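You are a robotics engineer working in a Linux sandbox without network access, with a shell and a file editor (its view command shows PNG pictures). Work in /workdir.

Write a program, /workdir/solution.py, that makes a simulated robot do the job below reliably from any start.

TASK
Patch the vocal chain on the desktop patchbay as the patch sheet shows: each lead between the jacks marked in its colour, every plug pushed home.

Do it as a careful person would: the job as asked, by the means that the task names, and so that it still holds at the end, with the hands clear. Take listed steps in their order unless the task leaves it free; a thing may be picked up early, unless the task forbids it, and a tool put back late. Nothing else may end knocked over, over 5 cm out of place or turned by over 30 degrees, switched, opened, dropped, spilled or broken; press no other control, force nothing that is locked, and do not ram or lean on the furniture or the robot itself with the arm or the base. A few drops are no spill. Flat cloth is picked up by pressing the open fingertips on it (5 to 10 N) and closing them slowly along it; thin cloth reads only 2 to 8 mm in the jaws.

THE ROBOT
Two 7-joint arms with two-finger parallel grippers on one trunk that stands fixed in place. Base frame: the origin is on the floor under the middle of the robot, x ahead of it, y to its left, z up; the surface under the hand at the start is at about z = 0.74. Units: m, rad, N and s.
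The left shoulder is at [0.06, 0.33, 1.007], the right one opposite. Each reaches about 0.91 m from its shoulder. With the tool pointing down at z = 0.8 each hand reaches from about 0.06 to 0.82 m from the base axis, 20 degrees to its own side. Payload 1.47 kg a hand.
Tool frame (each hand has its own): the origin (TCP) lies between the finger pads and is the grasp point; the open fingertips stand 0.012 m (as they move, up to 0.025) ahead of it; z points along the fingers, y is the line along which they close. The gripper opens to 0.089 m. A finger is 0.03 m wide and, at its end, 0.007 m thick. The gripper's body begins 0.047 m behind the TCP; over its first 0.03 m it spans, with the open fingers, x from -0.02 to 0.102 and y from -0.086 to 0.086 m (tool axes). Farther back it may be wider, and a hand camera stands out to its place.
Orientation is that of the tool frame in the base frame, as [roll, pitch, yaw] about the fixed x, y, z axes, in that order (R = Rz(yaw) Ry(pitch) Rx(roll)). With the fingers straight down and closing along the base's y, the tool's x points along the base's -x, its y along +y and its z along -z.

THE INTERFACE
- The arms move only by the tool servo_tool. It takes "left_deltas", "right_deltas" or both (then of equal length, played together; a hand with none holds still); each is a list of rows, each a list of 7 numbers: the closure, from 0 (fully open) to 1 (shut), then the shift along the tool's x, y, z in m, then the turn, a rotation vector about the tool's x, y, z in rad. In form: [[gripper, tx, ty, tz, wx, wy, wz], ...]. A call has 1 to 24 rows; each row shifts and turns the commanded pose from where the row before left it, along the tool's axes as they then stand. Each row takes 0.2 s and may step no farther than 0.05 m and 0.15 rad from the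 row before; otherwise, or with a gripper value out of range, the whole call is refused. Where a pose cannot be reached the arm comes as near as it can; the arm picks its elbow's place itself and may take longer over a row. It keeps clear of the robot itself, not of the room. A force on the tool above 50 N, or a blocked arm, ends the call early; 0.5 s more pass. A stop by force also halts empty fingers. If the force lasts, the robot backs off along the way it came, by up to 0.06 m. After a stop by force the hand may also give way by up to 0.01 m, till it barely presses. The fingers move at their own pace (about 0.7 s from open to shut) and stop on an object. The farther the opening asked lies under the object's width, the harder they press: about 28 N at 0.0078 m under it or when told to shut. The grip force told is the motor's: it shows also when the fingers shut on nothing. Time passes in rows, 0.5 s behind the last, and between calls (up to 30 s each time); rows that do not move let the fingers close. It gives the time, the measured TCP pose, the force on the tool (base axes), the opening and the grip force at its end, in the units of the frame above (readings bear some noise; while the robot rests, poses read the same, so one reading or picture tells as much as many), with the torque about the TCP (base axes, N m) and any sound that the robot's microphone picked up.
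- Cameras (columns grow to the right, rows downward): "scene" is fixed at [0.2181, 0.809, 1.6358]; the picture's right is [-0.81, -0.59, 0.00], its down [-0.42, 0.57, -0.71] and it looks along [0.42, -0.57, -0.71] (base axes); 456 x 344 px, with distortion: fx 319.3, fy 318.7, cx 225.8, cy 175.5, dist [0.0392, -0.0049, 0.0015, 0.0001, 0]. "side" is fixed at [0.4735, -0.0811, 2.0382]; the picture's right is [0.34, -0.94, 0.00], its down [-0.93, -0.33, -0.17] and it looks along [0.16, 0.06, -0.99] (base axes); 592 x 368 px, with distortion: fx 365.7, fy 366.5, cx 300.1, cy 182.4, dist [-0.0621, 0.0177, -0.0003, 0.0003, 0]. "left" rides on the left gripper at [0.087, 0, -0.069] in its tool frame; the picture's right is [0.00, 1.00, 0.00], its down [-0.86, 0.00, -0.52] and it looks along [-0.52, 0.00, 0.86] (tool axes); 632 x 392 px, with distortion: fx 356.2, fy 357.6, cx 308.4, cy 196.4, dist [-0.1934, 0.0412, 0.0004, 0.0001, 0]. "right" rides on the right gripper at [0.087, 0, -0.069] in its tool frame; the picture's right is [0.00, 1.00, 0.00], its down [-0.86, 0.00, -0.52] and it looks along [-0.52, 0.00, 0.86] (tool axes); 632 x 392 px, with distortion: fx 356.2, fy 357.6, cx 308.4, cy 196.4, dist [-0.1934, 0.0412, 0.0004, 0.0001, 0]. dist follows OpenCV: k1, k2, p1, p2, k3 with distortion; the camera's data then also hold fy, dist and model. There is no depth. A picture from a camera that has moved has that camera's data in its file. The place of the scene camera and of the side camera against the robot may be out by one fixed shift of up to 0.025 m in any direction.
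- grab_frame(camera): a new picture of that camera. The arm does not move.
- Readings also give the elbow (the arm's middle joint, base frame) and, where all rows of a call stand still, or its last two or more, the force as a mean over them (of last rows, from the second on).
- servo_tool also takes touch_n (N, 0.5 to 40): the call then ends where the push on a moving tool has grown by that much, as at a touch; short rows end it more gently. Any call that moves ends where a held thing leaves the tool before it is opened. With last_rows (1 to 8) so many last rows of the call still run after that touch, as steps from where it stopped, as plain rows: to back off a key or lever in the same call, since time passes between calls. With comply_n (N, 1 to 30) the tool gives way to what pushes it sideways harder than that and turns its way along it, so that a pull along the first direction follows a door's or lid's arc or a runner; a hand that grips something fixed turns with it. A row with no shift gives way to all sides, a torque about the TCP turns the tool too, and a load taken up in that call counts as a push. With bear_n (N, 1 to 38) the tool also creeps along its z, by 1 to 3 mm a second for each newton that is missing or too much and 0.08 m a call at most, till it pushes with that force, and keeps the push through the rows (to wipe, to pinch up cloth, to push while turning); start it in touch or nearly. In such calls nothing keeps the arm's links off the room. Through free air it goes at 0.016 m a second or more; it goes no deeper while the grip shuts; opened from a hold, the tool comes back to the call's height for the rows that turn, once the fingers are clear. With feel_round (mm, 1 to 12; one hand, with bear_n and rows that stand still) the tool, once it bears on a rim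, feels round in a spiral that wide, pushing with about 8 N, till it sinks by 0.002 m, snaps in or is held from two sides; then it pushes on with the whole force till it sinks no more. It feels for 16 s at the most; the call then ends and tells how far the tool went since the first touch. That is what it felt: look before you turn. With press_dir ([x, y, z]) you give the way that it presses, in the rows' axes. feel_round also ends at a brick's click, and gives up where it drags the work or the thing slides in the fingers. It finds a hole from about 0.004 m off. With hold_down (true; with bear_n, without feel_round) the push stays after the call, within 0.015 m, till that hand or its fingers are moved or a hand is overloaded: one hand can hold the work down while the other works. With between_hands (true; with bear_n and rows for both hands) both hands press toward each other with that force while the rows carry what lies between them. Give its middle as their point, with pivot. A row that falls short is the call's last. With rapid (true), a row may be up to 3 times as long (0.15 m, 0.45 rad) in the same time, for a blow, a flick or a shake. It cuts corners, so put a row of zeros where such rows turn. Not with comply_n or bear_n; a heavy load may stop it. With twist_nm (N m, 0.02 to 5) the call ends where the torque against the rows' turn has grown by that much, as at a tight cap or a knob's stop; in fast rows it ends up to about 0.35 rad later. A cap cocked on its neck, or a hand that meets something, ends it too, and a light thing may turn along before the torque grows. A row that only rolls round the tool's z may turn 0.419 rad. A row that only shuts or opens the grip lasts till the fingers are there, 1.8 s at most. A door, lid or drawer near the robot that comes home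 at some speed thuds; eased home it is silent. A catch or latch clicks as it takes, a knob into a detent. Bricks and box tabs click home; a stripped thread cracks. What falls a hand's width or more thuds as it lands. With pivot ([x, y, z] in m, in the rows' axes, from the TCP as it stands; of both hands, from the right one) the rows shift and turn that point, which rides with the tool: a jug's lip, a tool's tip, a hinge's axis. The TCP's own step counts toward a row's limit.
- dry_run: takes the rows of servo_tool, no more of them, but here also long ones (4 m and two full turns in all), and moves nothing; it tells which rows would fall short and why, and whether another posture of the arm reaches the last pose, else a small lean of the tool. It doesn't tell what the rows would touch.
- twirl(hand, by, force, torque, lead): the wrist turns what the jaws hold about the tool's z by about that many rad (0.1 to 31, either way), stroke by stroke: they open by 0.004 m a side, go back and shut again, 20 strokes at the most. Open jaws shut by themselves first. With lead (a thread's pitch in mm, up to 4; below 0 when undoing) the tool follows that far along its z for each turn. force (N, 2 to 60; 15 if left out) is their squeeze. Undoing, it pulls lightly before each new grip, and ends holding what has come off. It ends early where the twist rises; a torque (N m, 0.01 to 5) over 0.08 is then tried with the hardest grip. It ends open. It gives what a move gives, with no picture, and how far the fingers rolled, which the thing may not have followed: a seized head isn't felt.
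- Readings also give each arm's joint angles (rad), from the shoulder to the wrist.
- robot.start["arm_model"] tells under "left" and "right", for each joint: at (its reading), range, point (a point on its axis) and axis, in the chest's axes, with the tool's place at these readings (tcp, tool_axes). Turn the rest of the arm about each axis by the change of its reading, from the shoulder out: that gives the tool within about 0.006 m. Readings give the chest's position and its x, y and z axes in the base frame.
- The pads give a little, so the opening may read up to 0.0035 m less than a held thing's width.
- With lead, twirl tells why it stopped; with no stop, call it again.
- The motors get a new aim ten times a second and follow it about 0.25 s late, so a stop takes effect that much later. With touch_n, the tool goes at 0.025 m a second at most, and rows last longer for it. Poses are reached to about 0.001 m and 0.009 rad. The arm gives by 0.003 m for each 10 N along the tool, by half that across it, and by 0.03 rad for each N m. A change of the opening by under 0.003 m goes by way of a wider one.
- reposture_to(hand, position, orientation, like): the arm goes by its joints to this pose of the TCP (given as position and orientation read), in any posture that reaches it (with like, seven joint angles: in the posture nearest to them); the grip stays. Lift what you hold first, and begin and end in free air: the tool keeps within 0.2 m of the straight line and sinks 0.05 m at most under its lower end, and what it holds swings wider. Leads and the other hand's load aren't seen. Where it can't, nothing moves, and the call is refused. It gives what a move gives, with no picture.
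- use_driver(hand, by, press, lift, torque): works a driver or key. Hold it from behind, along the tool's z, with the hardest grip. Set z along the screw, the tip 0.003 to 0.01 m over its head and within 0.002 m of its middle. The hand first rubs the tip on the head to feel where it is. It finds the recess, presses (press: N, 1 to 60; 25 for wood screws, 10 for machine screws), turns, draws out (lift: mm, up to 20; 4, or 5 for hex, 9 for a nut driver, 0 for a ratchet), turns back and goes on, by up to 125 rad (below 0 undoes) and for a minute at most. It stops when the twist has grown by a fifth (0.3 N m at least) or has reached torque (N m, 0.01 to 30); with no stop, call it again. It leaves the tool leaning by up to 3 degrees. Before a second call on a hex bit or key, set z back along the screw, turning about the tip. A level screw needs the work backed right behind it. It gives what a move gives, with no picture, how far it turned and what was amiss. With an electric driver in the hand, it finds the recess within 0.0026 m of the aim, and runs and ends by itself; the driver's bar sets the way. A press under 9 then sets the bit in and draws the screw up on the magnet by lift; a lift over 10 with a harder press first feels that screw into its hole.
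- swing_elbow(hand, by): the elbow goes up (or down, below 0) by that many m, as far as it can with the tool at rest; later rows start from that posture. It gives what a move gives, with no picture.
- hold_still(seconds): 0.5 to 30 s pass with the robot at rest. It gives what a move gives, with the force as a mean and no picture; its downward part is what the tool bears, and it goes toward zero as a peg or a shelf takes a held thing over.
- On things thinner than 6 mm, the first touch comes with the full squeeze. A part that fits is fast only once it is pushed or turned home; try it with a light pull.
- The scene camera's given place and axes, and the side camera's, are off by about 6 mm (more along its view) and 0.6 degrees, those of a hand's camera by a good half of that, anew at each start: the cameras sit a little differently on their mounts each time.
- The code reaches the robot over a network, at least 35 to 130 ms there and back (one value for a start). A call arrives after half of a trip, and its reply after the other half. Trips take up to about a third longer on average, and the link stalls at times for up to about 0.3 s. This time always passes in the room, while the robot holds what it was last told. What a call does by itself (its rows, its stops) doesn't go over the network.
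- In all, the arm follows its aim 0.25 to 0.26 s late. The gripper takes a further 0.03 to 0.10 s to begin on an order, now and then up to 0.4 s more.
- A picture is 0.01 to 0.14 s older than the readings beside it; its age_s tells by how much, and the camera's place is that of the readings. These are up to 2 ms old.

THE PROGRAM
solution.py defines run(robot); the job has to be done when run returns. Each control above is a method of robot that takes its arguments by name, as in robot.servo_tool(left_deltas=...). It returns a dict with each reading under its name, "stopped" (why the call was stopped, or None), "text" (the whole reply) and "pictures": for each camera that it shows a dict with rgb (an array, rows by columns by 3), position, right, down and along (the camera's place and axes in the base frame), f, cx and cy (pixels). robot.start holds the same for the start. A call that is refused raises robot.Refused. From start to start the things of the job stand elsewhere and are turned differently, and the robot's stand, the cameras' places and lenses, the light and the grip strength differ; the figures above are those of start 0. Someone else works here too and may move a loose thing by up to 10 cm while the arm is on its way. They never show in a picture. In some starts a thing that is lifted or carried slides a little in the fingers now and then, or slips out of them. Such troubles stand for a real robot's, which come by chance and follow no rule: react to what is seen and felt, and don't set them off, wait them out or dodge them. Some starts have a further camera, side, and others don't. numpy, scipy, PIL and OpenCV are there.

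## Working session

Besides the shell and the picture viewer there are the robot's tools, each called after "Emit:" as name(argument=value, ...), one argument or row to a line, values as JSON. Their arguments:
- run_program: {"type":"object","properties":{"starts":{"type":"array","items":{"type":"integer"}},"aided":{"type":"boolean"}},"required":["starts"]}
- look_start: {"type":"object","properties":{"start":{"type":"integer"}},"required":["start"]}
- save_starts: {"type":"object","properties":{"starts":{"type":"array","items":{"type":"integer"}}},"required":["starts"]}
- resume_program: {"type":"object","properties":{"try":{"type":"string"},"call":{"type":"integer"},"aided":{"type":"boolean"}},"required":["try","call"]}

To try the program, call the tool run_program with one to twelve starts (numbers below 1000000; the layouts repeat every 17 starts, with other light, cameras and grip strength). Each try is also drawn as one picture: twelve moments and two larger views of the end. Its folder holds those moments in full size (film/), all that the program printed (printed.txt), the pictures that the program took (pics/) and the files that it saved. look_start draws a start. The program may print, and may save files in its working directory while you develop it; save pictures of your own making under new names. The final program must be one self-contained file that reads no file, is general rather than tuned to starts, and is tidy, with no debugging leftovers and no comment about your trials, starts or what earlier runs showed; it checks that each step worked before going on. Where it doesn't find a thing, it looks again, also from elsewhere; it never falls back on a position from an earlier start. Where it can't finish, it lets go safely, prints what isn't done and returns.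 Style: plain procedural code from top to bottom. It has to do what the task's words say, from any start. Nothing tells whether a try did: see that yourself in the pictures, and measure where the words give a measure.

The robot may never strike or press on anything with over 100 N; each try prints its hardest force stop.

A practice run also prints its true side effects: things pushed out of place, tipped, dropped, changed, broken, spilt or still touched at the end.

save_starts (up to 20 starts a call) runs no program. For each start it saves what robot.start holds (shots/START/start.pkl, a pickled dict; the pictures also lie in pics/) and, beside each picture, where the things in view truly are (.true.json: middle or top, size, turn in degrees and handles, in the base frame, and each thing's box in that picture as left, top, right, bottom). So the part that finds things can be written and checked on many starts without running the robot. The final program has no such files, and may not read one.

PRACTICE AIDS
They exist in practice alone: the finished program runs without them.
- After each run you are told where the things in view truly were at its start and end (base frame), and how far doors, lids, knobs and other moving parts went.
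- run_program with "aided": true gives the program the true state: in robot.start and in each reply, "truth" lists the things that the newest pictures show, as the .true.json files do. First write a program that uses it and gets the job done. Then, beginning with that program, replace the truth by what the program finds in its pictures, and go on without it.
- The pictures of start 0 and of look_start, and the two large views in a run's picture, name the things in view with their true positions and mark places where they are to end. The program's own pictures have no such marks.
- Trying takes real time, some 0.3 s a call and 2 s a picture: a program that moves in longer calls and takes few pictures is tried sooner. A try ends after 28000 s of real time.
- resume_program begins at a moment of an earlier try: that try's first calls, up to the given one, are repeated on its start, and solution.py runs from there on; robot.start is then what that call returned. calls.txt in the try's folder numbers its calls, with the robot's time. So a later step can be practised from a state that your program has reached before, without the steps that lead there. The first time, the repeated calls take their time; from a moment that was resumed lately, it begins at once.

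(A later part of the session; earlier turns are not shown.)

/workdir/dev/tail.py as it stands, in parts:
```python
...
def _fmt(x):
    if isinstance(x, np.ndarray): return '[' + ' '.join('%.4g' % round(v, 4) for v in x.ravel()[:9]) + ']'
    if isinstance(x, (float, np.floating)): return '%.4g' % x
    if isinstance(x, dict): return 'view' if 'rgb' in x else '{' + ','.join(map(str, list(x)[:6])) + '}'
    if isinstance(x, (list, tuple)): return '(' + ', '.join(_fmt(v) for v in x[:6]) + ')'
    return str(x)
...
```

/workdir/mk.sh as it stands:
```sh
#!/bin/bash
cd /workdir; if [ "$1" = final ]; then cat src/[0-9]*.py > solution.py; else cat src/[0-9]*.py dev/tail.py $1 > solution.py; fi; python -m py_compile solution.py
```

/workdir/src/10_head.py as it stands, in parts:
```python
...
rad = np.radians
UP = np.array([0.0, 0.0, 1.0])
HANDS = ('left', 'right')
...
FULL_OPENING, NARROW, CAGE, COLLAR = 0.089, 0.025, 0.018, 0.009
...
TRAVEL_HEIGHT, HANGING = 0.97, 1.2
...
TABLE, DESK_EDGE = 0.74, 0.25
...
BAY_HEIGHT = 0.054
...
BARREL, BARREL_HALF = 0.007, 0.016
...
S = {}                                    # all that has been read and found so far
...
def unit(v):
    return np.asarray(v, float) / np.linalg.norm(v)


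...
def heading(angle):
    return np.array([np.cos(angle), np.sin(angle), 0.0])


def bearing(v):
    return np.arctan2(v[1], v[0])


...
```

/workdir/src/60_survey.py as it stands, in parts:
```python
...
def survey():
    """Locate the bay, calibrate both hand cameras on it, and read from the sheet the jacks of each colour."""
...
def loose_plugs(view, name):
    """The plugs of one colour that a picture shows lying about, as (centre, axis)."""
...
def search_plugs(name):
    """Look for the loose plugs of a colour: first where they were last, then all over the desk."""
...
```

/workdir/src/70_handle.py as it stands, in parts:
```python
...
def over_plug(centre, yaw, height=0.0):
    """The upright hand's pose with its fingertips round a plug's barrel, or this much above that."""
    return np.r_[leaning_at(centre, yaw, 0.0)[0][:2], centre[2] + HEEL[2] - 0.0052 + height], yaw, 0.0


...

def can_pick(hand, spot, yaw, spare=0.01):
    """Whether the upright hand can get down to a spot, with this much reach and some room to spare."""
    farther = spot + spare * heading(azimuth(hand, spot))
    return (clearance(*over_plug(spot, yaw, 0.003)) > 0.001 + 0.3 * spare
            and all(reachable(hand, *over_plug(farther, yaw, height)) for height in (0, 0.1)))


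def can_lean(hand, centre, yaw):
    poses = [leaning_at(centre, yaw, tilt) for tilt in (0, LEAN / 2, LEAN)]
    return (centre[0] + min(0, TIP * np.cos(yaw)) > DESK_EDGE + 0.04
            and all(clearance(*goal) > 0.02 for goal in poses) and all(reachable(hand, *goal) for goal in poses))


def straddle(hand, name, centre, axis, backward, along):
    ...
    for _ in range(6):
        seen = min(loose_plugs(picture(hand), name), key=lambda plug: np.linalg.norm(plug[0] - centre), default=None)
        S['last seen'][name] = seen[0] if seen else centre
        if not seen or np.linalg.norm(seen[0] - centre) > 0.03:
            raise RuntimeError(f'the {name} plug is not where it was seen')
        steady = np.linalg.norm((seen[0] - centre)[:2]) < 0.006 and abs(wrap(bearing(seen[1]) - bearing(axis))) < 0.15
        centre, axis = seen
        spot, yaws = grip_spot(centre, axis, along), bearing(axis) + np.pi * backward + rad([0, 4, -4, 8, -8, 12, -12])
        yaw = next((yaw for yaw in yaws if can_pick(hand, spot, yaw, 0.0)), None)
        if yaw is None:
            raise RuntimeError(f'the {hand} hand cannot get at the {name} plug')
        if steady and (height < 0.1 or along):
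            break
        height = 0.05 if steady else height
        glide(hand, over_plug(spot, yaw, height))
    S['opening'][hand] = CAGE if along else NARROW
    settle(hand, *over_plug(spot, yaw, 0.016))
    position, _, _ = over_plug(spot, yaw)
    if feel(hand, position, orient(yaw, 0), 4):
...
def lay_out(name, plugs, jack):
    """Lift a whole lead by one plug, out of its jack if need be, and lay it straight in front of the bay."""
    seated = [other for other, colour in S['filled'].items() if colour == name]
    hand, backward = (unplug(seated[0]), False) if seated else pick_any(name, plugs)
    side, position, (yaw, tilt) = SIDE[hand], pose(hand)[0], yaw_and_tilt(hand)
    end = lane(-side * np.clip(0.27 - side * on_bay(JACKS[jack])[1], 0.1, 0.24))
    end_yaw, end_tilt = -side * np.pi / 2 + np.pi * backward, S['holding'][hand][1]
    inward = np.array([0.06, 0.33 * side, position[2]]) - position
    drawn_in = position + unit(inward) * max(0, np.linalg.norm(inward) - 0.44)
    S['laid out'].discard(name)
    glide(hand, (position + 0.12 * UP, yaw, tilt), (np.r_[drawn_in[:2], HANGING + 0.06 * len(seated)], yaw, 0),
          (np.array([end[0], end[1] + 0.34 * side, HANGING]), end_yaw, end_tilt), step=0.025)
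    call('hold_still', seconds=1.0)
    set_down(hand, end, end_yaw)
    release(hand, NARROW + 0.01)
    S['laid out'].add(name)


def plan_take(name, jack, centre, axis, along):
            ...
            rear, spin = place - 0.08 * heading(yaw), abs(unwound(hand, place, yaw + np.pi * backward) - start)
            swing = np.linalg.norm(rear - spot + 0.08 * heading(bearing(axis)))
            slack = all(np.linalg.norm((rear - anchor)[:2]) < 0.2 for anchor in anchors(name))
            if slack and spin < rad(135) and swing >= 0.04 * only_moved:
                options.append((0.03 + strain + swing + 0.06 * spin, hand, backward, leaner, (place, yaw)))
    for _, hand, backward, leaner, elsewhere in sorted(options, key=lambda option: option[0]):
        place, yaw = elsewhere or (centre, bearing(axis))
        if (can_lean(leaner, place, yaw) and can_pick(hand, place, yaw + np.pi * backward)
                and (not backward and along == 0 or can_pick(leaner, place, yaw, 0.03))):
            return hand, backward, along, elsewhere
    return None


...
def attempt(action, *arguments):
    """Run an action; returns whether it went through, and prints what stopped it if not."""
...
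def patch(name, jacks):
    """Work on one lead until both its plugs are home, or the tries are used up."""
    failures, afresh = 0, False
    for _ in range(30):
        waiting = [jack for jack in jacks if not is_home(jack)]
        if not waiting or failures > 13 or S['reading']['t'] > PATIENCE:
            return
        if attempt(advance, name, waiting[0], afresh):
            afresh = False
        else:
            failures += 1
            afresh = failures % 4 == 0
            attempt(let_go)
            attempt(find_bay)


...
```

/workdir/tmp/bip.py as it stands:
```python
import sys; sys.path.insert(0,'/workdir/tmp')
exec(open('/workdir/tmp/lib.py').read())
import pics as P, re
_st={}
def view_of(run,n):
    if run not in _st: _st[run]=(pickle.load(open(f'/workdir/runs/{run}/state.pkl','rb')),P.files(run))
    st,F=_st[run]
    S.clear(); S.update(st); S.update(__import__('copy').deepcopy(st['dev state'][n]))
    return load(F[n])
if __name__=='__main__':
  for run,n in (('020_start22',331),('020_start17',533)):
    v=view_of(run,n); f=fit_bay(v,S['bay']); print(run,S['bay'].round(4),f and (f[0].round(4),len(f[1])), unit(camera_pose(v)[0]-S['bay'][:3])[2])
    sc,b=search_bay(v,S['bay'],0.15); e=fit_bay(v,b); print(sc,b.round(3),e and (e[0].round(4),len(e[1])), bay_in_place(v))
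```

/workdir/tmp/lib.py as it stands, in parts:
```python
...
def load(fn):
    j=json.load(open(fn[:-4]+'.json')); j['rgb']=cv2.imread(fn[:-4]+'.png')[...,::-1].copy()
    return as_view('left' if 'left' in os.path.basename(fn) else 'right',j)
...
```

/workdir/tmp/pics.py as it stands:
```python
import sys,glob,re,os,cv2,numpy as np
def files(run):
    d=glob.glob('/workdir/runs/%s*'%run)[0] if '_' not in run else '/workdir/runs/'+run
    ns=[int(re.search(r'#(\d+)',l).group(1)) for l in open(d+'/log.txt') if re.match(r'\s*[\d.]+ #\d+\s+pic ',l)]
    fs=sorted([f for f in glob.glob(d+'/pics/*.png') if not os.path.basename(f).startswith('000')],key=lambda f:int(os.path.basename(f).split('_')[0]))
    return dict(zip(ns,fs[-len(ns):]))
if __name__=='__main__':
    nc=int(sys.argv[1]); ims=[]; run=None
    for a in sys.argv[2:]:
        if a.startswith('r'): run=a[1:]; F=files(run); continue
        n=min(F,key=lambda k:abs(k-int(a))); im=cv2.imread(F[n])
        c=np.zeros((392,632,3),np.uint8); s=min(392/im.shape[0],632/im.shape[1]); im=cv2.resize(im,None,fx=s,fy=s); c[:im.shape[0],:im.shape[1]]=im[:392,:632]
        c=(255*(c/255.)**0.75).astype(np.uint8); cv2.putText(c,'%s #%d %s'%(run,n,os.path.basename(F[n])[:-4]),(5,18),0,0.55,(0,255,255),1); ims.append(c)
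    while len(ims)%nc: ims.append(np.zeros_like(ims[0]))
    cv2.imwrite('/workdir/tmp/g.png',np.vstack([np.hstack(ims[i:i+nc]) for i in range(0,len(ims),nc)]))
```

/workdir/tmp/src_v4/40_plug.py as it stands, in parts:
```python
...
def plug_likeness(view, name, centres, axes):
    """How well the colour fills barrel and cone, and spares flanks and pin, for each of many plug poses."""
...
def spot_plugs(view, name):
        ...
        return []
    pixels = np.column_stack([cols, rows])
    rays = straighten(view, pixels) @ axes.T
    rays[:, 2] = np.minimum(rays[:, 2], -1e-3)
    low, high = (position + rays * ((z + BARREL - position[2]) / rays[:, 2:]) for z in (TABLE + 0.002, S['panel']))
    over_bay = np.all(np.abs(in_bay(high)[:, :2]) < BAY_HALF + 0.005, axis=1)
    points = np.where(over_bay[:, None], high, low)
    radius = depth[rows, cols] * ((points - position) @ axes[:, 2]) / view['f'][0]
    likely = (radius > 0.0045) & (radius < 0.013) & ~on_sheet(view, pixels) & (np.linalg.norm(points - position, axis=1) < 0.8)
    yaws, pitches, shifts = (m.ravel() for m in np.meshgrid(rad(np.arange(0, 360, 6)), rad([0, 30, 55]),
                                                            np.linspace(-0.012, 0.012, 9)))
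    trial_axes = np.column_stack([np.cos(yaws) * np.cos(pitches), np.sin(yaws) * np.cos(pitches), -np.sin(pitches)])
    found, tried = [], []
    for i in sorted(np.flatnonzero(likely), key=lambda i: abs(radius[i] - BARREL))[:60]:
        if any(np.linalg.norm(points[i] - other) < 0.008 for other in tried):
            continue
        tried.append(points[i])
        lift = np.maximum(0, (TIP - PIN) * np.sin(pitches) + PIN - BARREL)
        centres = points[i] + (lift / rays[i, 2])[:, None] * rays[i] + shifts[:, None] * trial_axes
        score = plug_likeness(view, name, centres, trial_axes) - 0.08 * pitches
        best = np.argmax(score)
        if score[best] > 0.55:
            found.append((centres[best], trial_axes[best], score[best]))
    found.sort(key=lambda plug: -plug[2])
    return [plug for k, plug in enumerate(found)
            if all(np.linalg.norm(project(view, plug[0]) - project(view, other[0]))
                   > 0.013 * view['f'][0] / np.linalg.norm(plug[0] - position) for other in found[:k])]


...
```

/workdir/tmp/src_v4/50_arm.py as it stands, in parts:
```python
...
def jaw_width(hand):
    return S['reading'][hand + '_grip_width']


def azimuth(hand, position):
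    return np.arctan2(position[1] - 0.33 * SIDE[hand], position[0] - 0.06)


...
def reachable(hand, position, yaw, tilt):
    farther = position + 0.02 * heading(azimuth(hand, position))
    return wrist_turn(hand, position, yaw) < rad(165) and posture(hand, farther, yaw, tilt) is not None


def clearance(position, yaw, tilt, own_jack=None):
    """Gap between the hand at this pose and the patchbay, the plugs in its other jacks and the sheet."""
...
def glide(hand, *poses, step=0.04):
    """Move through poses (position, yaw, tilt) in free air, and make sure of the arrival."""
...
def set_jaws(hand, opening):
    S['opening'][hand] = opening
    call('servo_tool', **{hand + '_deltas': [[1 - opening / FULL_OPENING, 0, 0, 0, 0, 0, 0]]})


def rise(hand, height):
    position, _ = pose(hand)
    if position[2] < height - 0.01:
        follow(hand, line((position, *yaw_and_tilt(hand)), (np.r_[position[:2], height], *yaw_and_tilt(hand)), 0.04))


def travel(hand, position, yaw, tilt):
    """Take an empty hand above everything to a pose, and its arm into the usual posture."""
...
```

```bash
cd /workdir && python tmp/pics.py 3 r020_start22 311 343 425 510 r020_start26 $(grep -B5 "no hand can take" runs/020_start26/log.txt | grep " pic " | awk '{print substr($2,2)}' | head -1) r020_start33 $(grep -B5 "no hand can take" runs/020_start33/log.txt | grep " pic " | awk '{print substr($2,2)}' | head -1); grep -h "> plan_take" runs/017_*/log.txt runs/020_*/log.txt | grep "output" | awk '{print $5,$8,$9,$11,$12}' | tr -d '([,' | sort | awk '{printf "%s %.2f %.2f %d | ", substr($1,1,1),$2,$3,atan2($5,$4)*57.3}' | fold -w 200
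```

```text
g 0.37 0.05 179 | g 0.38 0.12 169 | g 0.38 0.05 -172 | g 0.39 0.07 172 | g 0.39 0.08 179 | g 0.40 0.03 178 | g 0.40 0.04 -165 | g 0.40 -0.19 -154 | g 0.40 -0.07 -154 | g 0.41 0.08 168 | g 0.41 -0.03 -
146 | g 0.41 -0.08 168 | g 0.41 0.05 -172 | g 0.42 0.07 168 | g 0.42 0.07 176 | g 0.43 0.08 178 | g 0.43 0.05 159 | g 0.43 0.05 151 | g 0.43 0.03 126 | g 0.44 0.09 170 | g 0.44 -0.01 133 | g 0.46 -0.0
1 -129 | g 0.46 -0.00 -126 | g 0.46 -0.00 -125 | g 0.46 -0.00 -125 | g 0.46 -0.00 -127 | g 0.46 -0.00 -125 | g 0.46 -0.00 -121 | g 0.47 -0.01 -122 | g 0.47 -0.01 -115 | g 0.47 -0.01 -115 | g 0.47 -0.0
1 -115 | g 0.48 0.03 -90 | g 0.48 0.03 -89 | g 0.48 0.03 -90 | g 0.48 0.03 -91 | g 0.48 0.00 -154 | g 0.48 0.05 -78 | g 0.48 0.05 -78 | g 0.48 0.05 -74 | g 0.49 0.07 -166 | g 0.49 0.13 137 | g 0.50 0.
17 77 | g 0.50 0.17 77 | g 0.50 0.17 76 | p 0.40 -0.27 -75 | p 0.40 -0.27 -74 | p 0.40 -0.27 -74 | p 0.40 -0.27 -75 | p 0.40 -0.27 -75 | p 0.42 -0.18 177 | p 0.42 -0.26 -73 | p 0.42 -0.27 -64 | p 0.42
 -0.26 -64 | p 0.42 -0.27 -65 | p 0.42 -0.26 -66 | p 0.42 -0.12 -134 | p 0.43 -0.18 172 | p 0.44 -0.11 -171 | p 0.44 -0.26 -59 | p 0.44 -0.26 -59 | p 0.44 -0.26 -59 | p 0.44 -0.27 -179 | p 0.44 -0.26 
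-59 | p 0.44 -0.26 177 | p 0.44 -0.26 179 | p 0.44 -0.26 177 | p 0.44 -0.26 -63 | p 0.45 -0.25 178 | p 0.45 -0.23 -178 | p 0.45 -0.16 -137 | p 0.45 -0.14 -167 | p 0.45 -0.15 167 | p 0.45 -0.14 174 | p
 0.46 -0.11 162 | p 0.46 -0.10 174 | p 0.47 -0.15 171 | p 0.47 -0.13 178 | p 0.47 -0.13 174 | p 0.48 -0.18 168 | p 0.48 -0.15 174 | p 0.48 -0.13 173 | p 0.49 0.04 99 | p 0.49 0.04 99 | p 0.49 0.04 100
 | p 0.49 -0.23 167 | p 0.51 -0.13 175 | p 0.52 -0.34 -60 | p 0.52 -0.12 162 | p 0.52 -0.14 177 | p 0.57 0.00 112 | p 0.58 -0.19 -12 | p 0.59 -0.20 5 | p 0.62 -0.28 -20 | r 0.29 -0.02 -147 | r 0.31 0.
03 -141 | r 0.34 0.06 -147 | r 0.34 0.16 129 | r 0.36 -0.13 -169 | r 0.36 0.03 -176 | r 0.36 0.16 163 | r 0.36 0.09 -176 | r 0.36 0.09 172 | r 0.37 0.11 177 | r 0.38 0.10 179 | r 0.38 0.11 179 | r 0.3
9 0.07 -173 | r 0.39 0.17 162 | r 0.40 0.08 -131 | r 0.40 0.10 163 | r 0.40 0.09 160 | r 0.41 0.09 161 | r 0.41 0.09 160 | r 0.41 0.11 -176 | r 0.41 0.20 61 | r 0.42 0.20 66 | r 0.42 0.02 173 | r 0.44
 0.08 -164 | r 0.44 0.16 129 | r 0.46 0.04 -178 | r 0.51 -0.08 159 | r 0.51 0.08 -173 | y 0.38 0.06 166 | y 0.39 0.01 -175 | y 0.39 0.11 141 | y 0.39 0.09 163 | y 0.41 0.01 -167 | y 0.41 -0.04 -172 | 
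y 0.41 0.01 -177 | y 0.41 -0.01 -171 | y 0.42 0.02 -170 | y 0.42 -0.01 -167 | y 0.42 0.14 142 | y 0.42 -0.07 179 | y 0.42 0.01 -162 | y 0.42 0.04 174 | y 0.42 0.01 -171 | y 0.43 -0.07 -171 | y 0.43 -0
.02 -165 | y 0.44 0.01 178 | y 0.45 -0.00 -172 | y 0.45 -0.00 -166 | y 0.48 -0.01 178 | y 0.49 0.07 144 | y 0.49 0.03 -179 | y 0.50 -0.05 177 | y 0.52 -0.07 -130 | y 0.57 -0.05 -132 | y 0.57 -0.05 -13
2 | y 0.57 -0.05 -141 | 
```

View /workdir/tmp/g.png

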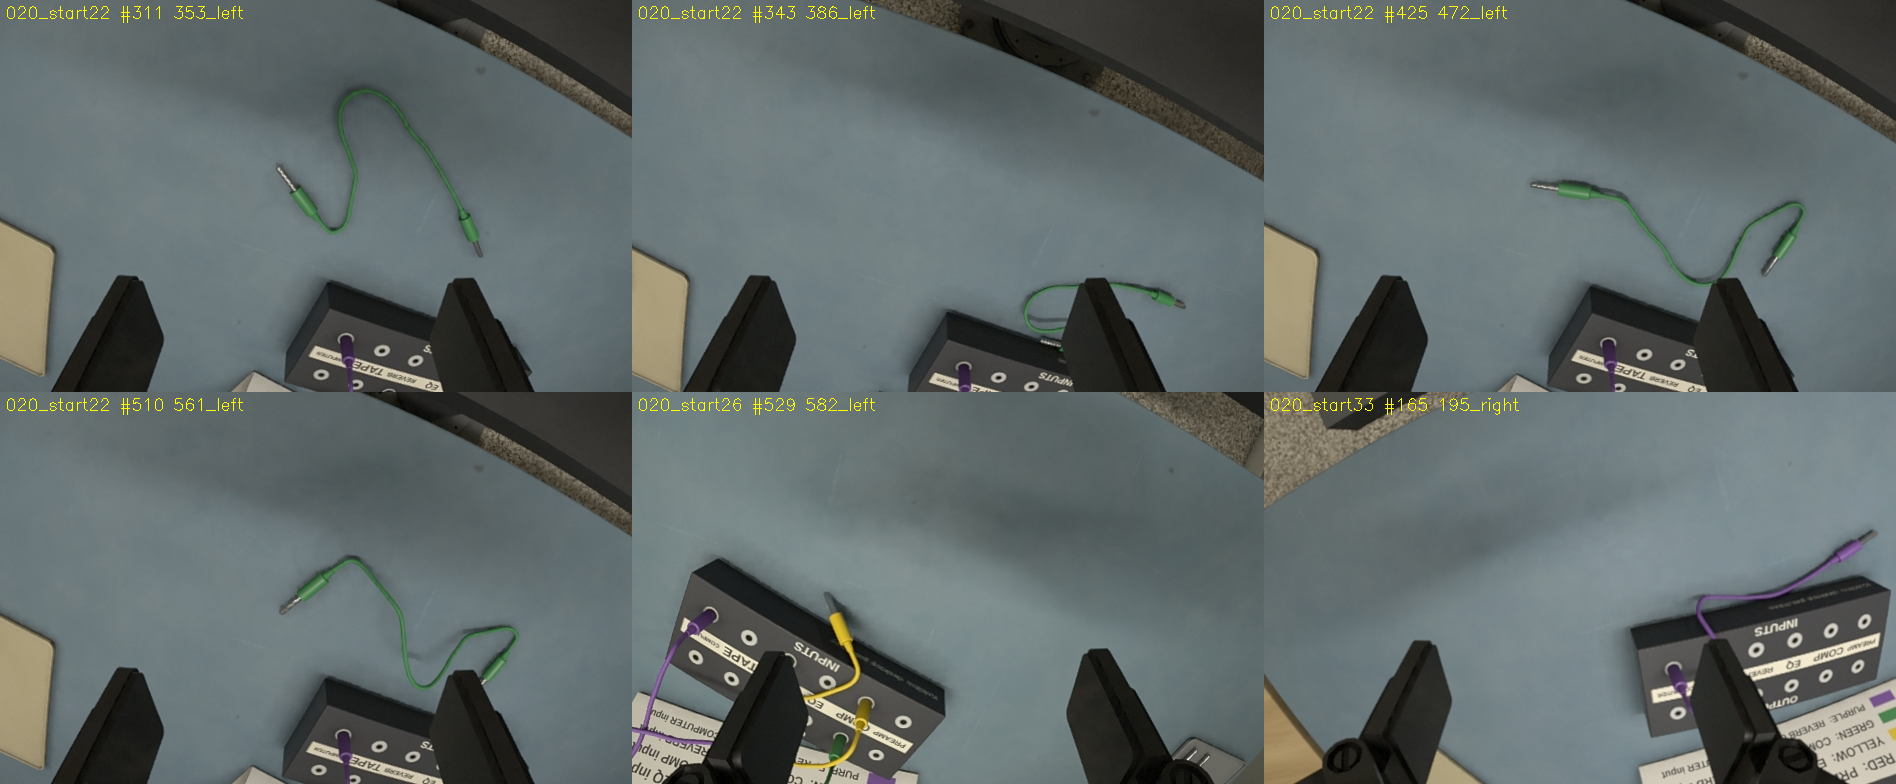

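```bash
cd /workdir && cat > tmp/ed.py <<'EOF'
def edit(p):
    global s, path
    path='/workdir/'+p; s=open(path).read()
def rep(a,b):
    global s
    assert s.count(a)==1,(s.count(a),a)
    s=s.replace(a,b); open(path,'w').write(s)
def between(a,b,new):
    global s
    i=s.index(a); j=s.index(b,i); s=s[:i]+new+s[j:]; open(path,'w').write(s)
EOF
python - <<'EOF'
exec(open('/workdir/tmp/ed.py').read())
edit('src/70_handle.py')
between('def can_pick(','def can_lean(','''def can_pick(hand, spot, yaw, extra=0.0):
    """Whether the upright hand can get down to a spot; extra adds to the reach and the room that it must have to spare."""
    farther = spot + extra * heading(azimuth(hand, spot))
    return (clearance(*over_plug(spot, yaw, 0.003)) > 0.003 + 0.25 * extra
            and all(reachable(hand, *over_plug(farther, yaw, height)) for height in (0, 0.1)))


''')
rep('''can_pick(hand, spot, yaw, 0.0)), None)
        if yaw is None:
''','''can_pick(hand, spot, yaw, -0.01)), None)
        if yaw is None:
            S['misses'] += 1
''')
rep('''can_pick(leaner, place, yaw, 0.03)''','''can_pick(leaner, place, yaw, 0.02)''')
rep('''    """Lift a whole lead by one plug, out of its jack if need be, and lay it straight in front of the bay."""
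''','''    """Lift a whole lead by one end and lay it straight in front of the bay.

    One that is pulled out of a jack for this comes down curled, and is left to be laid out once more."""
''')
rep('''    S['laid out'].add(name)
''','''    if not seated:
        S['laid out'].add(name)
''')
rep('''    failures, afresh = 0, False
''','''    failures, afresh, S['misses'] = 0, False, 0
''')
EOF
cat > dev/x33.py <<'EOF'
# pairs of plugs pushed together, then laid out by the program's own means
def run(robot):
    S.update(robot=robot, reading=robot.start, model=robot.start['arm_model'], chest=np.array(robot.start['chest position']),
             mount={hand: np.zeros(6) for hand in HANDS}, opening={hand: FULL_OPENING for hand in HANDS},
             panel=TABLE + BAY_HEIGHT, white={}, filled={}, proud={}, presses={}, holding={}, misses=0)
    S['last seen'], S['laid out'] = {}, set()
    survey()
    try:
        for k, name in enumerate(('purple', 'red')):
            S['dev name'] = name
            plugs = search_plugs(name)
            c = (plugs[0][0] + plugs[1][0]) / 2; a = unit(plugs[0][1] + plugs[1][1]); hand = 'left' if c[1] > 0 else 'right'
            at = (0.0, 0.03, -0.025)[(k + int(abs(robot.start['left_position'][0]) * 1e4)) % 3]
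            p, yaw, _ = over_plug(c + at * a, bearing(a) + np.pi)
            S['opening'][hand] = 0.068
            travel(hand, p + 0.05 * UP, yaw, 0); glide(hand, (p + 0.002 * UP, yaw, 0))
            set_jaws(hand, 0.0); w = jaw_width(hand); set_jaws(hand, w + 0.008); rise(hand, TRAVEL_HEIGHT)
            print(name, 'squeezed at', at, w)
            S['misses'] = 0
            for n in range(9):
                if name in S['laid out']: break
                if not attempt(advance, name, S['plan'][name][0], False): attempt(let_go)
            print(name, 'laid out' if name in S['laid out'] else 'FAILED', n, [(_fmt(c), round(np.degrees(bearing(a)))) for c, a in search_plugs(name)])
    except Exception:
        print(_tb.format_exc()[-600:])
    import pickle
    pickle.dump({k: v for k, v in S.items() if k not in ('robot', 'reading')}, open('state.pkl', 'wb'))
EOF
./mk.sh dev/x33.py
```

```text
(no output)
```

Emit:
run_program(
  starts=[0,1,2,3,4],
  aided=true,
)

```text
start 0: the program ran to its end; ended at 403 s after 293 calls; force stops 0; side effects: none; picture: runs/021_start0/film.png
truly, at the start (base frame, m): green patch lead middle [0.732, 0.588, 0.747]; green patch plug middle [0.615, 0.632, 0.751], turned -101.0 degrees; green patch plug middle [0.607, 0.592, 0.751], turned -101.0 degrees; red patch lead middle [0.716, 0.508, 0.747]; red patch plug middle [0.599, 0.552, 0.751], turned -101.0 degrees; red patch plug middle [0.591, 0.511, 0.751], turned -101.0 degrees; purple patch lead middle [0.754, -0.513, 0.747]; purple patch plug middle [0.656, -0.436, 0.751], turned -118.0 degrees; purple patch plug middle [0.637, -0.472, 0.751], turned -119.0 degrees; yellow patch lead middle [0.715, -0.585, 0.747]; yellow patch plug middle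 [0.617, -0.508, 0.751], turned -118.0 degrees; yellow patch plug middle [0.598, -0.544, 0.751], turned -119.0 degrees; desktop patchbay middle [0.545, 0.02, 0.767], turned -76.0 degrees
truly, at the end (base frame, m): green patch lead middle [0.733, 0.588, 0.747]; green patch plug middle [0.616, 0.632, 0.751], turned -101.0 degrees; green patch plug middle [0.608, 0.592, 0.751], turned -101.0 degrees; red patch lead middle [0.303, -0.137, 0.747]; red patch plug middle [0.364, 0.038, 0.752], turned -21.0 degrees; red patch plug middle [0.385, -0.298, 0.747], turned -135.0 degrees; purple patch lead middle [0.367, -0.048, 0.747]; purple patch plug middle [0.282, -0.216, 0.747], turned 153.0 degrees; purple patch plug middle [0.353, 0.139, 0.747], turned -1.0 degrees; yellow patch lead middle [0.715, -0.586, 0.747]; yellow patch plug middle [0.617, -0.508, 0.751], turned -121.0 degrees; yellow patch plug middle [0.598, -0.544, 0.751], turned -119.0 degrees; beige lead tray middle [0.703, -0.531, 0.744], turned -119.0 degrees; desktop patchbay middle [0.545, 0.02, 0.767], turned -76.0 degrees
purple squeezed at -0.025 0.0069
the fingers met something above the purple plug
purple laid out 2 [('[0.3553 0.1325 0.7469]', 93), ('[0.2879 -0.2075 0.7471]', -116)]
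red squeezed at 0.0 0.0272
the red plug is not where it was seen
the fingers met something above the red plug
the red plug is not where it was seen
the red lead was not found
the fingers met something above the red plug
the fingers met something above the red plug
red laid out 7 [('[0.379 -0.2905 0.7477]', -44), ('[0.3604 0.0304 0.7502]', 70)]

start 1: the program ran to its end; ended at 357 s after 269 calls; force stops 0; side effects: none; picture: runs/021_start1/film.png
truly, at the start (base frame, m): green patch lead middle [0.691, 0.621, 0.747]; green patch plug middle [0.566, 0.623, 0.751], turned -81.0 degrees; green patch plug middle [0.572, 0.582, 0.751], turned -82.0 degrees; red patch lead middle [0.703, 0.54, 0.747]; red patch plug middle [0.578, 0.542, 0.751], turned -81.0 degrees; red patch plug middle [0.584, 0.501, 0.751], turned -82.0 degrees; purple patch lead middle [0.766, -0.464, 0.747]; purple patch plug middle [0.642, -0.457, 0.751], turned -84.0 degrees; purple patch plug middle [0.647, -0.498, 0.751], turned -84.0 degrees; yellow patch lead middle [0.775, -0.546, 0.747]; yellow patch plug middle [0.651, -0.539, 0.751], turned -84.0 degrees; yellow patch plug middle [0.656, -0.579, 0.751], turned -84.0 degrees; desktop patchbay middle [0.588, 0.03, 0.767], turned -93.0 degrees
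truly, at the end (base frame, m): green patch lead middle [0.691, 0.621, 0.747]; green patch plug middle [0.566, 0.623, 0.751], turned -81.0 degrees; green patch plug middle [0.572, 0.582, 0.751], turned -82.0 degrees; red patch lead middle [0.702, 0.54, 0.747]; red patch plug middle [0.58, 0.529, 0.751], turned -80.0 degrees; red patch plug middle [0.581, 0.515, 0.751], turned -83.0 degrees; purple patch lead middle [0.366, -0.017, 0.749]; purple patch plug middle [0.414, 0.161, 0.747], turned -8.0 degrees; purple patch plug middle [0.414, -0.196, 0.747], turned -168.0 degrees; yellow patch lead middle [0.774, -0.545, 0.747]; yellow patch plug middle [0.65, -0.538, 0.751], turned -84.0 degrees; yellow patch plug middle [0.654, -0.578, 0.751], turned -84.0 degrees; desktop patchbay middle [0.588, 0.03, 0.767], turned -93.0 degrees
purple squeezed at -0.025 0.0038
the fingers met something above the purple plug
the fingers met something above the purple plug
purple laid out 3 [('[0.4126 0.1501 0.747]', 82), ('[0.412 -0.1878 0.7487]', -78)]
red squeezed at 0.0 0.0271
the red plug is not where it was seen
the red plug is not where it was seen
the red plug is not where it was seen
the red plug is not where it was seen
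the red plug is not where it was seen
the red plug is not where it was seen
the red plug is not where it was seen
the red plug is not where it was seen
the red plug is not where it was seen
red FAILED 8 [('[0.5711 0.4961 0.7691]', 43)]

start 2: the program ran to its end; ended at 225 s after 149 calls; force stops 0; side effects: none; picture: runs/021_start2/film.png
truly, at the start (base frame, m): green patch lead middle [0.638, 0.596, 0.747]; green patch plug middle [0.514, 0.606, 0.751], turned -85.0 degrees; green patch plug middle [0.517, 0.565, 0.751], turned -85.0 degrees; red patch lead middle [0.645, 0.513, 0.747]; red patch plug middle [0.52, 0.524, 0.751], turned -85.0 degrees; red patch plug middle [0.524, 0.483, 0.751], turned -85.0 degrees; purple patch lead middle [0.741, -0.508, 0.747]; purple patch plug middle [0.63, -0.451, 0.751], turned -108.0 degrees; purple patch plug middle [0.618, -0.491, 0.751], turned -108.0 degrees; yellow patch lead middle [0.716, -0.586, 0.747]; yellow patch plug middle [0.605, -0.53, 0.751], turned -108.0 degrees; yellow patch plug middle [0.593, -0.569, 0.751], turned -108.0 degrees; desktop patchbay middle [0.573, 0.017, 0.767], turned -86.0 degrees
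truly, at the end (base frame, m): green patch lead middle [0.639, 0.597, 0.747]; green patch plug middle [0.515, 0.607, 0.751], turned -85.0 degrees; green patch plug middle [0.518, 0.566, 0.751], turned -85.0 degrees; red patch lead middle [0.453, -0.068, 0.755]; red patch plug middle [0.382, 0.094, 0.748], turned -143.0 degrees; red patch plug middle [0.399, -0.24, 0.748], turned -11.0 degrees; purple patch lead middle [0.371, 0.024, 0.745]; purple patch plug middle [0.435, 0.201, 0.747], turned -35.0 degrees; purple patch plug middle [0.428, -0.159, 0.747], turned -163.0 degrees; yellow patch lead middle [0.716, -0.586, 0.747]; yellow patch plug middle [0.605, -0.53, 0.751], turned -108.0 degrees; yellow patch plug middle [0.593, -0.569, 0.751], turned -108.0 degrees; grey lead tray middle [0.605, 0.553, 0.744], turned -86.0 degrees; desktop patchbay middle [0.573, 0.017, 0.767], turned -86.0 degrees
purple squeezed at 0.0 0.0273
the fingers met something above the purple plug
purple laid out 2 [('[0.4292 0.1962 0.7471]', 55), ('[0.4266 -0.1489 0.7483]', -73)]
red squeezed at 0.03 0.0002
red laid out 1 [('[0.3856 0.0861 0.7488]', 125), ('[0.3988 -0.23 0.7491]', -94)]

start 3: the program ran to its end; ended at 262 s after 176 calls; force stops 0; side effects: none; picture: runs/021_start3/film.png
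truly, at the start (base frame, m): green patch lead middle [0.713, 0.526, 0.747]; green patch plug middle [0.608, 0.593, 0.751], turned -113.0 degrees; green patch plug middle [0.592, 0.556, 0.751], turned -114.0 degrees; red patch lead middle [0.68, 0.45, 0.747]; red patch plug middle [0.575, 0.518, 0.751], turned -113.0 degrees; red patch plug middle [0.559, 0.48, 0.751], turned -114.0 degrees; purple patch lead middle [0.777, -0.477, 0.747]; purple patch plug middle [0.659, -0.438, 0.751], turned -99.0 degrees; purple patch plug middle [0.652, -0.478, 0.751], turned -99.0 degrees; yellow patch lead middle [0.764, -0.558, 0.747]; yellow patch plug middle [0.646, -0.519, 0.751], turned -99.0 degrees; yellow patch plug middle [0.64, -0.559, 0.751], turned -99.0 degrees; desktop patchbay middle [0.546, 0.002, 0.767], turned -101.0 degrees
truly, at the end (base frame, m): green patch lead middle [0.711, 0.526, 0.747]; green patch plug middle [0.606, 0.594, 0.751], turned -114.0 degrees; green patch plug middle [0.59, 0.556, 0.751], turned -114.0 degrees; red patch lead middle [0.331, -0.058, 0.749]; red patch plug middle [0.378, 0.13, 0.75], turned -14.0 degrees; red patch plug middle [0.369, -0.248, 0.747], turned -174.0 degrees; purple patch lead middle [0.404, 0.034, 0.744]; purple patch plug middle [0.316, -0.122, 0.747], turned 149.0 degrees; purple patch plug middle [0.332, 0.192, 0.748], turned 44.0 degrees; yellow patch lead middle [0.764, -0.558, 0.747]; yellow patch plug middle [0.646, -0.519, 0.751], turned -99.0 degrees; yellow patch plug middle [0.64, -0.559, 0.751], turned -99.0 degrees; desktop patchbay middle [0.546, 0.002, 0.767], turned -101.0 degrees
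purple squeezed at 0.03 0.0271
the fingers met something above the purple plug
purple laid out 2 [('[0.3422 0.1895 0.7469]', 128), ('[0.3218 -0.1147 0.7471]', -120)]
red squeezed at -0.025 0.0071
red laid out 1 [('[0.3681 -0.2382 0.748]', -87), ('[0.3757 0.1222 0.7481]', 77)]

start 4: the program ran to its end; ended at 209 s after 137 calls; force stops 0; side effects: none; picture: runs/021_start4/film.png
truly, at the start (base frame, m): green patch lead middle [0.675, 0.528, 0.747]; green patch plug middle [0.57, 0.595, 0.751], turned -113.0 degrees; green patch plug middle [0.553, 0.558, 0.751], turned -114.0 degrees; red patch lead middle [0.642, 0.452, 0.747]; red patch plug middle [0.537, 0.52, 0.751], turned -113.0 degrees; red patch plug middle [0.521, 0.483, 0.751], turned -114.0 degrees; purple patch lead middle [0.716, -0.524, 0.747]; purple patch plug middle [0.592, -0.53, 0.751], turned -78.0 degrees; purple patch plug middle [0.6, -0.57, 0.751], turned -78.0 degrees; yellow patch lead middle [0.733, -0.604, 0.747]; yellow patch plug middle [0.609, -0.61, 0.751], turned -78.0 degrees; yellow patch plug middle [0.618, -0.65, 0.751], turned -78.0 degrees; desktop patchbay middle [0.573, -0.045, 0.767], turned -98.0 degrees
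truly, at the end (base frame, m): green patch lead middle [0.674, 0.527, 0.747]; green patch plug middle [0.568, 0.593, 0.751], turned -113.0 degrees; green patch plug middle [0.553, 0.557, 0.751], turned -114.0 degrees; red patch lead middle [0.443, -0.077, 0.749]; red patch plug middle [0.393, 0.096, 0.748], turned -157.0 degrees; red patch plug middle [0.392, -0.249, 0.747], turned 2.0 degrees; purple patch lead middle [0.371, -0.02, 0.743]; purple patch plug middle [0.427, 0.15, 0.75], turned -40.0 degrees; purple patch plug middle [0.459, -0.186, 0.748], turned -149.0 degrees; yellow patch lead middle [0.734, -0.604, 0.747]; yellow patch plug middle [0.609, -0.609, 0.751], turned -78.0 degrees; yellow patch plug middle [0.618, -0.649, 0.751], turned -78.0 degrees; desktop patchbay middle [0.573, -0.045, 0.767], turned -98.0 degrees; grey lead tray middle [0.623, 0.504, 0.744], turned -114.0 degrees
purple squeezed at 0.03 0.0001
the fingers met something above the purple plug
purple laid out 2 [('[0.4229 0.1427 0.747]', 51), ('[0.4528 -0.1804 0.7471]', -62)]
red squeezed at -0.025 0.007
red laid out 1 [('[0.3958 0.0873 0.7478]', 111), ('[0.3901 -0.2392 0.7491]', -87)]
```

```bash
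cd /workdir && grep -E "loose_plugs \(red| pic " runs/021_start1/log.txt | tail -22 | cut -c1-170 | head -12; grep -E "loose_plugs \(red" runs/021_start0/log.txt | cut -c1-170 | head -14; python tmp/pics.py 3 r021_start1 $(grep -E "loose_plugs \(red" runs/021_start1/log.txt | awk '{print substr($2,2)}' | tail -4 | head -3) r021_start0 $(grep -E "loose_plugs \(red" runs/021_start0/log.txt | awk '{print substr($2,2)}' | sed -n '3,5p')
```

```text
 314.8 #235      pic left r [0.58 0.529 0.751] -80/90 | r [0.581 0.515 0.751] -83/90 | d [0.588 0.03 0.767] -93/0
 314.8 #235      = loose_plugs (red) -> (([0.59 0.5161 0.7509], [-0.9841 -0.0215 -0.1761]))
 319.9 #238        pic left r [0.58 0.529 0.751] -80/90 | r [0.581 0.515 0.751] -83/90
 319.9 #238        = loose_plugs (red) -> ()
 324.2 #242      pic left r [0.58 0.529 0.751] -80/90 | r [0.581 0.515 0.751] -83/90
 324.2 #242      = loose_plugs (red) -> ()
 326.4 #245      pic left r [0.58 0.529 0.751] -80/90 | r [0.581 0.515 0.751] -83/90
 326.4 #245      = loose_plugs (red) -> ()
 332.5 #249      pic left r [0.58 0.529 0.751] -80/90 | r [0.581 0.515 0.751] -83/90 | d [0.588 0.03 0.767] -93/0
 332.5 #249      = loose_plugs (red) -> (([0.5903 0.52 0.7556], [-0.7872 -0.2462 0.5655]))
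 338.0 #252        pic left r [0.58 0.529 0.751] -80/90 | r [0.581 0.515 0.751] -83/90
 338.0 #252        = loose_plugs (red) -> ()
  67.4 #54    = loose_plugs (red) -> (([0.6002 0.5091 0.7499], [-0.9756 0.1916 0.1073]), ([0.6082 0.5492 0.7509], [-0.975 0.1687 0.1445]))
 151.8 #111    = loose_plugs (red) -> (([0.6085 0.549 0.7503], [-0.9766 0.1821 -0.1147]), ([0.6007 0.5087 0.7501], [-0.9776 0.1708 -0.1229]))
 167.2 #119      = loose_plugs (red) -> ()
 169.4 #122      = loose_plugs (red) -> ()
 178.8 #128      = loose_plugs (red) -> (([0.609 0.5324 0.7485], [-0.7774 0.6285 0.0252]))
 182.9 #131        = loose_plugs (red) -> ()
 188.6 #136      = loose_plugs (red) -> ()
 190.8 #139      = loose_plugs (red) -> ()
 196.7 #143      = loose_plugs (red) -> (([0.6034 0.5238 0.7496], [-0.9342 0.3452 -0.0898]))
 201.7 #146        = loose_plugs (red) -> (([0.6061 0.5354 0.752], [-0.9875 0.1538 0.0334]), ([0.6025 0.5199 0.7509], [-0.9784 0.195 0.0681]))
 202.8 #148        = loose_plugs (red) -> (([0.6059 0.5354 0.7522], [-0.987 0.1583 -0.0268]), ([0.602 0.52 0.7503], [-0.9778 0.2009 0.0598]))
 204.2 #150        = loose_plugs (red) -> (([0.6062 0.5354 0.7514], [-0.9863 0.1594 -0.0421]), ([0.6031 0.5199 0.7513], [-0.9792 0.2026 0.0123]))
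 213.2 #158      = loose_plugs (red) -> ()
 215.4 #161      = loose_plugs (red) -> ()
```

View /workdir/tmp/g.png

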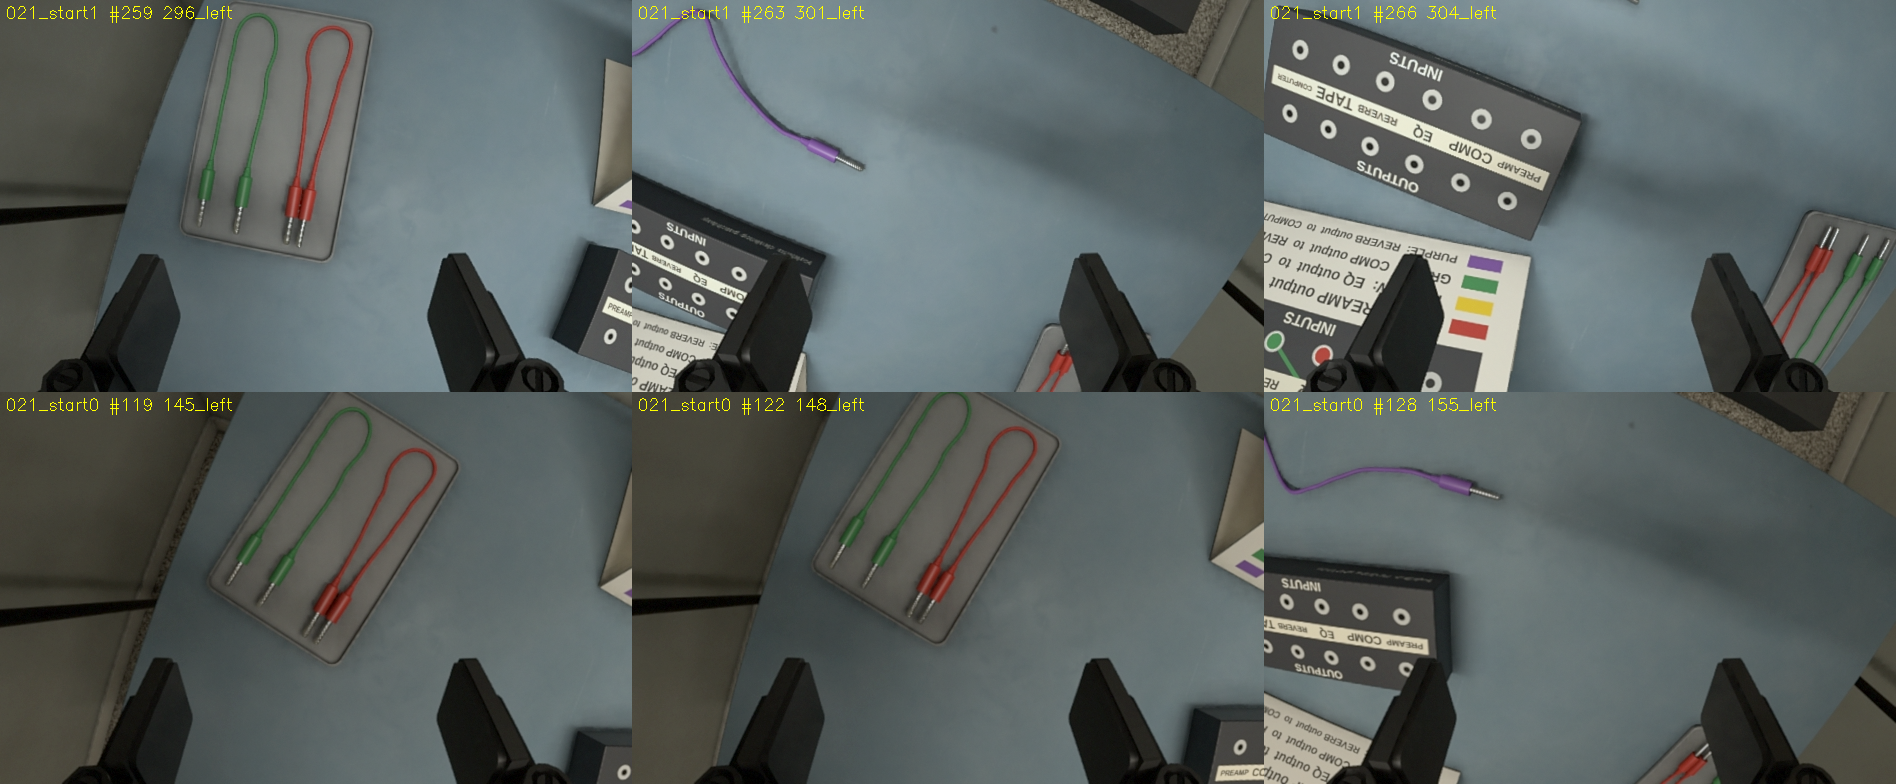

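```bash
cd /workdir && cat > tmp/det.py <<'EOF'
exec(open('/workdir/tmp/bip.py').read().split("if __name__")[0])
out={}
for run in sys.argv[2:]:
    L=open(f'/workdir/runs/{run}/log.txt').read().split('\n')
    seen=set()
    for l in L:
        m=re.search(r'#(\d+)\s+= loose_plugs \((\w+)\)',l)
        if not m or (m[1],m[2]) in seen: continue
        seen.add((m[1],m[2])); n=int(m[1]); name=m[2]
        v=view_of(run,n); T=[np.array(t['centre']) for t in S['dev truth'][n] if t['name'].startswith(name) and 'plug' in t['name']]
        good=bad=0; B=[]
        for c,a in loose_plugs(v,name):
            d=min([np.linalg.norm((c+0.0098*a-t)) for t in T],default=1)
            good+=d<0.008; bad+=d>=0.008
            if d>=0.008: B.append(round(d,3))
        out[run,n,name]=(good,bad,B)
pickle.dump(out,open(sys.argv[1],'wb'))
print(len(out),'views; good',sum(v[0] for v in out.values()),'bad',sum(v[1] for v in out.values()),'views with a good one',sum(v[0]>0 for v in out.values()))
EOF
R="021_start0 021_start1 021_start2 021_start3 021_start4 020_start17 020_start20 020_start22 020_start26 020_start30 020_start33"
time python tmp/det.py tmp/d_old.pkl $R
python - <<'EOF'
exec(open('/workdir/tmp/ed.py').read())
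edit('src/40_plug.py')
rep('(radius < 0.013)','(radius < 0.017)')
rep('''    yaws, pitches, shifts = (m.ravel() for m in np.meshgrid(rad(np.arange(0, 360, 6)), rad([0, 30, 55]),
                                                            np.linspace(-0.012, 0.012, 9)))
''','''    yaws, pitches, shifts, sides = (m.ravel() for m in np.meshgrid(rad(np.arange(0, 360, 6)), rad([0, 30, 55]),
                                                                   np.linspace(-0.012, 0.012, 9), [-1, 0, 1]))
''')
rep('''        score = plug_likeness(view, name, centres, trial_axes) - 0.08 * pitches
''','''        # A blob that is too wide for one barrel may be two that lie side by side.
        centres += max(0, radius[i] - BARREL) * sides[:, None] * np.cross(UP, trial_axes)
        score = plug_likeness(view, name, centres, trial_axes) - 0.08 * pitches
''')
EOF
time python tmp/det.py tmp/d_new.pkl $R
python - <<'EOF'
import pickle
a,b=[pickle.load(open(f'/workdir/tmp/d_{k}.pkl','rb')) for k in ('old','new')]
for k in a:
    if a[k][:2]!=b[k][:2]: print(k[0][2:],k[1],k[2][0],a[k][:2],'->',b[k][:2],[float(x) for x in b[k][2]],end=' | ')
EOF
```

```text
734 views; good 920 bad 29 views with a good one 606
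734 views; good 978 bad 27 views with a good one 661
1_start0 119 r (0, 0) -> (np.int64(1), np.int64(0)) [] | 1_start0 122 r (0, 0) -> (np.int64(1), np.int64(0)) [] | 1_start0 131 r (0, 0) -> (np.int64(1), np.int64(0)) [] | 1_start0 136 r (0, 0) -> (np.int64(1), np.int64(0)) [] | 1_start0 139 r (0, 0) -> (np.int64(1), np.int64(0)) [] | 1_start0 158 r (0, 0) -> (np.int64(1), np.int64(0)) [] | 1_start0 161 r (0, 0) -> (np.int64(1), np.int64(0)) [] | 1_start0 165 r (0, 0) -> (np.int64(1), np.int64(0)) [] | 1_start0 171 r (0, 0) -> (np.int64(1), np.int64(0)) [] | 1_start0 176 r (0, 0) -> (np.int64(1), np.int64(0)) [] | 1_start0 179 r (0, 0) -> (np.int64(1), np.int64(0)) [] | 1_start0 186 r (0, 0) -> (np.int64(1), np.int64(0)) [] | 1_start0 206 r (0, 0) -> (np.int64(1), np.int64(0)) [] | 1_start0 209 r (0, 0) -> (np.int64(1), np.int64(0)) [] | 1_start0 218 r (0, 0) -> (np.int64(1), np.int64(0)) [] | 1_start0 238 r (0, 0) -> (np.int64(1), np.int64(0)) [] | 1_start0 241 r (0, 0) -> (np.int64(1), np.int64(0)) [] | 1_start0 250 r (np.int64(1), np.int64(0)) -> (np.int64(2), np.int64(0)) [] | 1_start1 125 r (0, 0) -> (np.int64(1), np.int64(0)) [] | 1_start1 128 r (0, 0) -> (np.int64(1), np.int64(0)) [] | 1_start1 134 r (0, 0) -> (np.int64(1), np.int64(0)) [] | 1_start1 140 r (0, 0) -> (np.int64(1), np.int64(0)) [] | 1_start1 144 r (0, 0) -> (np.int64(1), np.int64(0)) [] | 1_start1 147 r (0, 0) -> (np.int64(1), np.int64(0)) [] | 1_start1 154 r (0, 0) -> (np.int64(1), np.int64(0)) [] | 1_start1 158 r (0, 0) -> (np.int64(1), np.int64(0)) [] | 1_start1 161 r (0, 0) -> (np.int64(1), np.int64(0)) [] | 1_start1 168 r (0, 0) -> (np.int64(1), np.int64(0)) [] | 1_start1 172 r (0, 0) -> (np.int64(1), np.int64(0)) [] | 1_start1 175 r (0, 0) -> (np.int64(1), np.int64(0)) [] | 1_start1 179 r (np.int64(0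), np.int64(1)) -> (np.int64(1), np.int64(0)) [] | 1_start1 182 r (0, 0) -> (np.int64(1), np.int64(0)) [] | 1_start1 186 r (0, 0) -> (np.int64(1), np.int64(0)) [] | 1_start1 189 r (0, 0) -> (np.int64(1), np.int64(0)) [] | 1_start1 196 r (0, 0) -> (np.int64(1), np.int64(0)) [] | 1_start1 200 r (0, 0) -> (np.int64(1), np.int64(0)) [] | 1_start1 203 r (0, 0) -> (np.int64(1), np.int64(0)) [] | 1_start1 207 r (np.int64(0), np.int64(1)) -> (np.int64(1), np.int64(0)) [] | 1_start1 209 r (0, 0) -> (np.int64(1), np.int64(0)) [] | 1_start1 214 r (0, 0) -> (np.int64(1), np.int64(0)) [] | 1_start1 217 r (0, 0) -> (np.int64(1), np.int64(0)) [] | 1_start1 224 r (0, 0) -> (np.int64(1), np.int64(0)) [] | 1_start1 228 r (0, 0) -> (np.int64(1), np.int64(0)) [] | 1_start1 231 r (0, 0) -> (np.int64(1), np.int64(0)) [] | 1_start1 235 r (np.int64(1), np.int64(0)) -> (np.int64(0), np.int64(1)) [0.009] | 1_start1 238 r (0, 0) -> (np.int64(1), np.int64(0)) [] | 1_start1 242 r (0, 0) -> (np.int64(1), np.int64(0)) [] | 1_start1 245 r (0, 0) -> (np.int64(1), np.int64(0)) [] | 1_start1 249 r (np.int64(0), np.int64(1)) -> (np.int64(1), np.int64(0)) [] | 1_start1 252 r (0, 0) -> (np.int64(1), np.int64(0)) [] | 1_start1 256 r (0, 0) -> (np.int64(1), np.int64(0)) [] | 1_start1 259 r (0, 0) -> (np.int64(1), np.int64(0)) [] | 1_start1 263 r (0, 0) -> (np.int64(1), np.int64(0)) [] | 1_start2 67 p (0, 0) -> (np.int64(1), np.int64(0)) [] | 1_start2 70 p (0, 0) -> (np.int64(1), np.int64(0)) [] | 1_start3 67 p (0, 0) -> (np.int64(1), np.int64(0)) [] | 1_start3 70 p (0, 0) -> (np.int64(1), np.int64(0)) [] | 1_start3 99 p (0, 0) -> (np.int64(1), np.int64(0)) [] | 1_start3 102 p (0, 0) -> (np.int64(1), np.int64(0)) [] | 1_start3 107 p (np.int64(1), np.int64(0)) -> (np.int64(0), np.int64(1)) [0.008] | 1_start3 121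 p (np.int64(1), np.int64(0)) -> (np.int64(2), np.int64(0)) [] | 0_start30 1004 r (np.int64(1), np.int64(1)) -> (np.int64(2), np.int64(0)) [] | 
real	1m44.220s
user	1m43.388s
sys	0m1.435s

real	2m47.905s
user	2m29.824s
sys	0m20.130s
```

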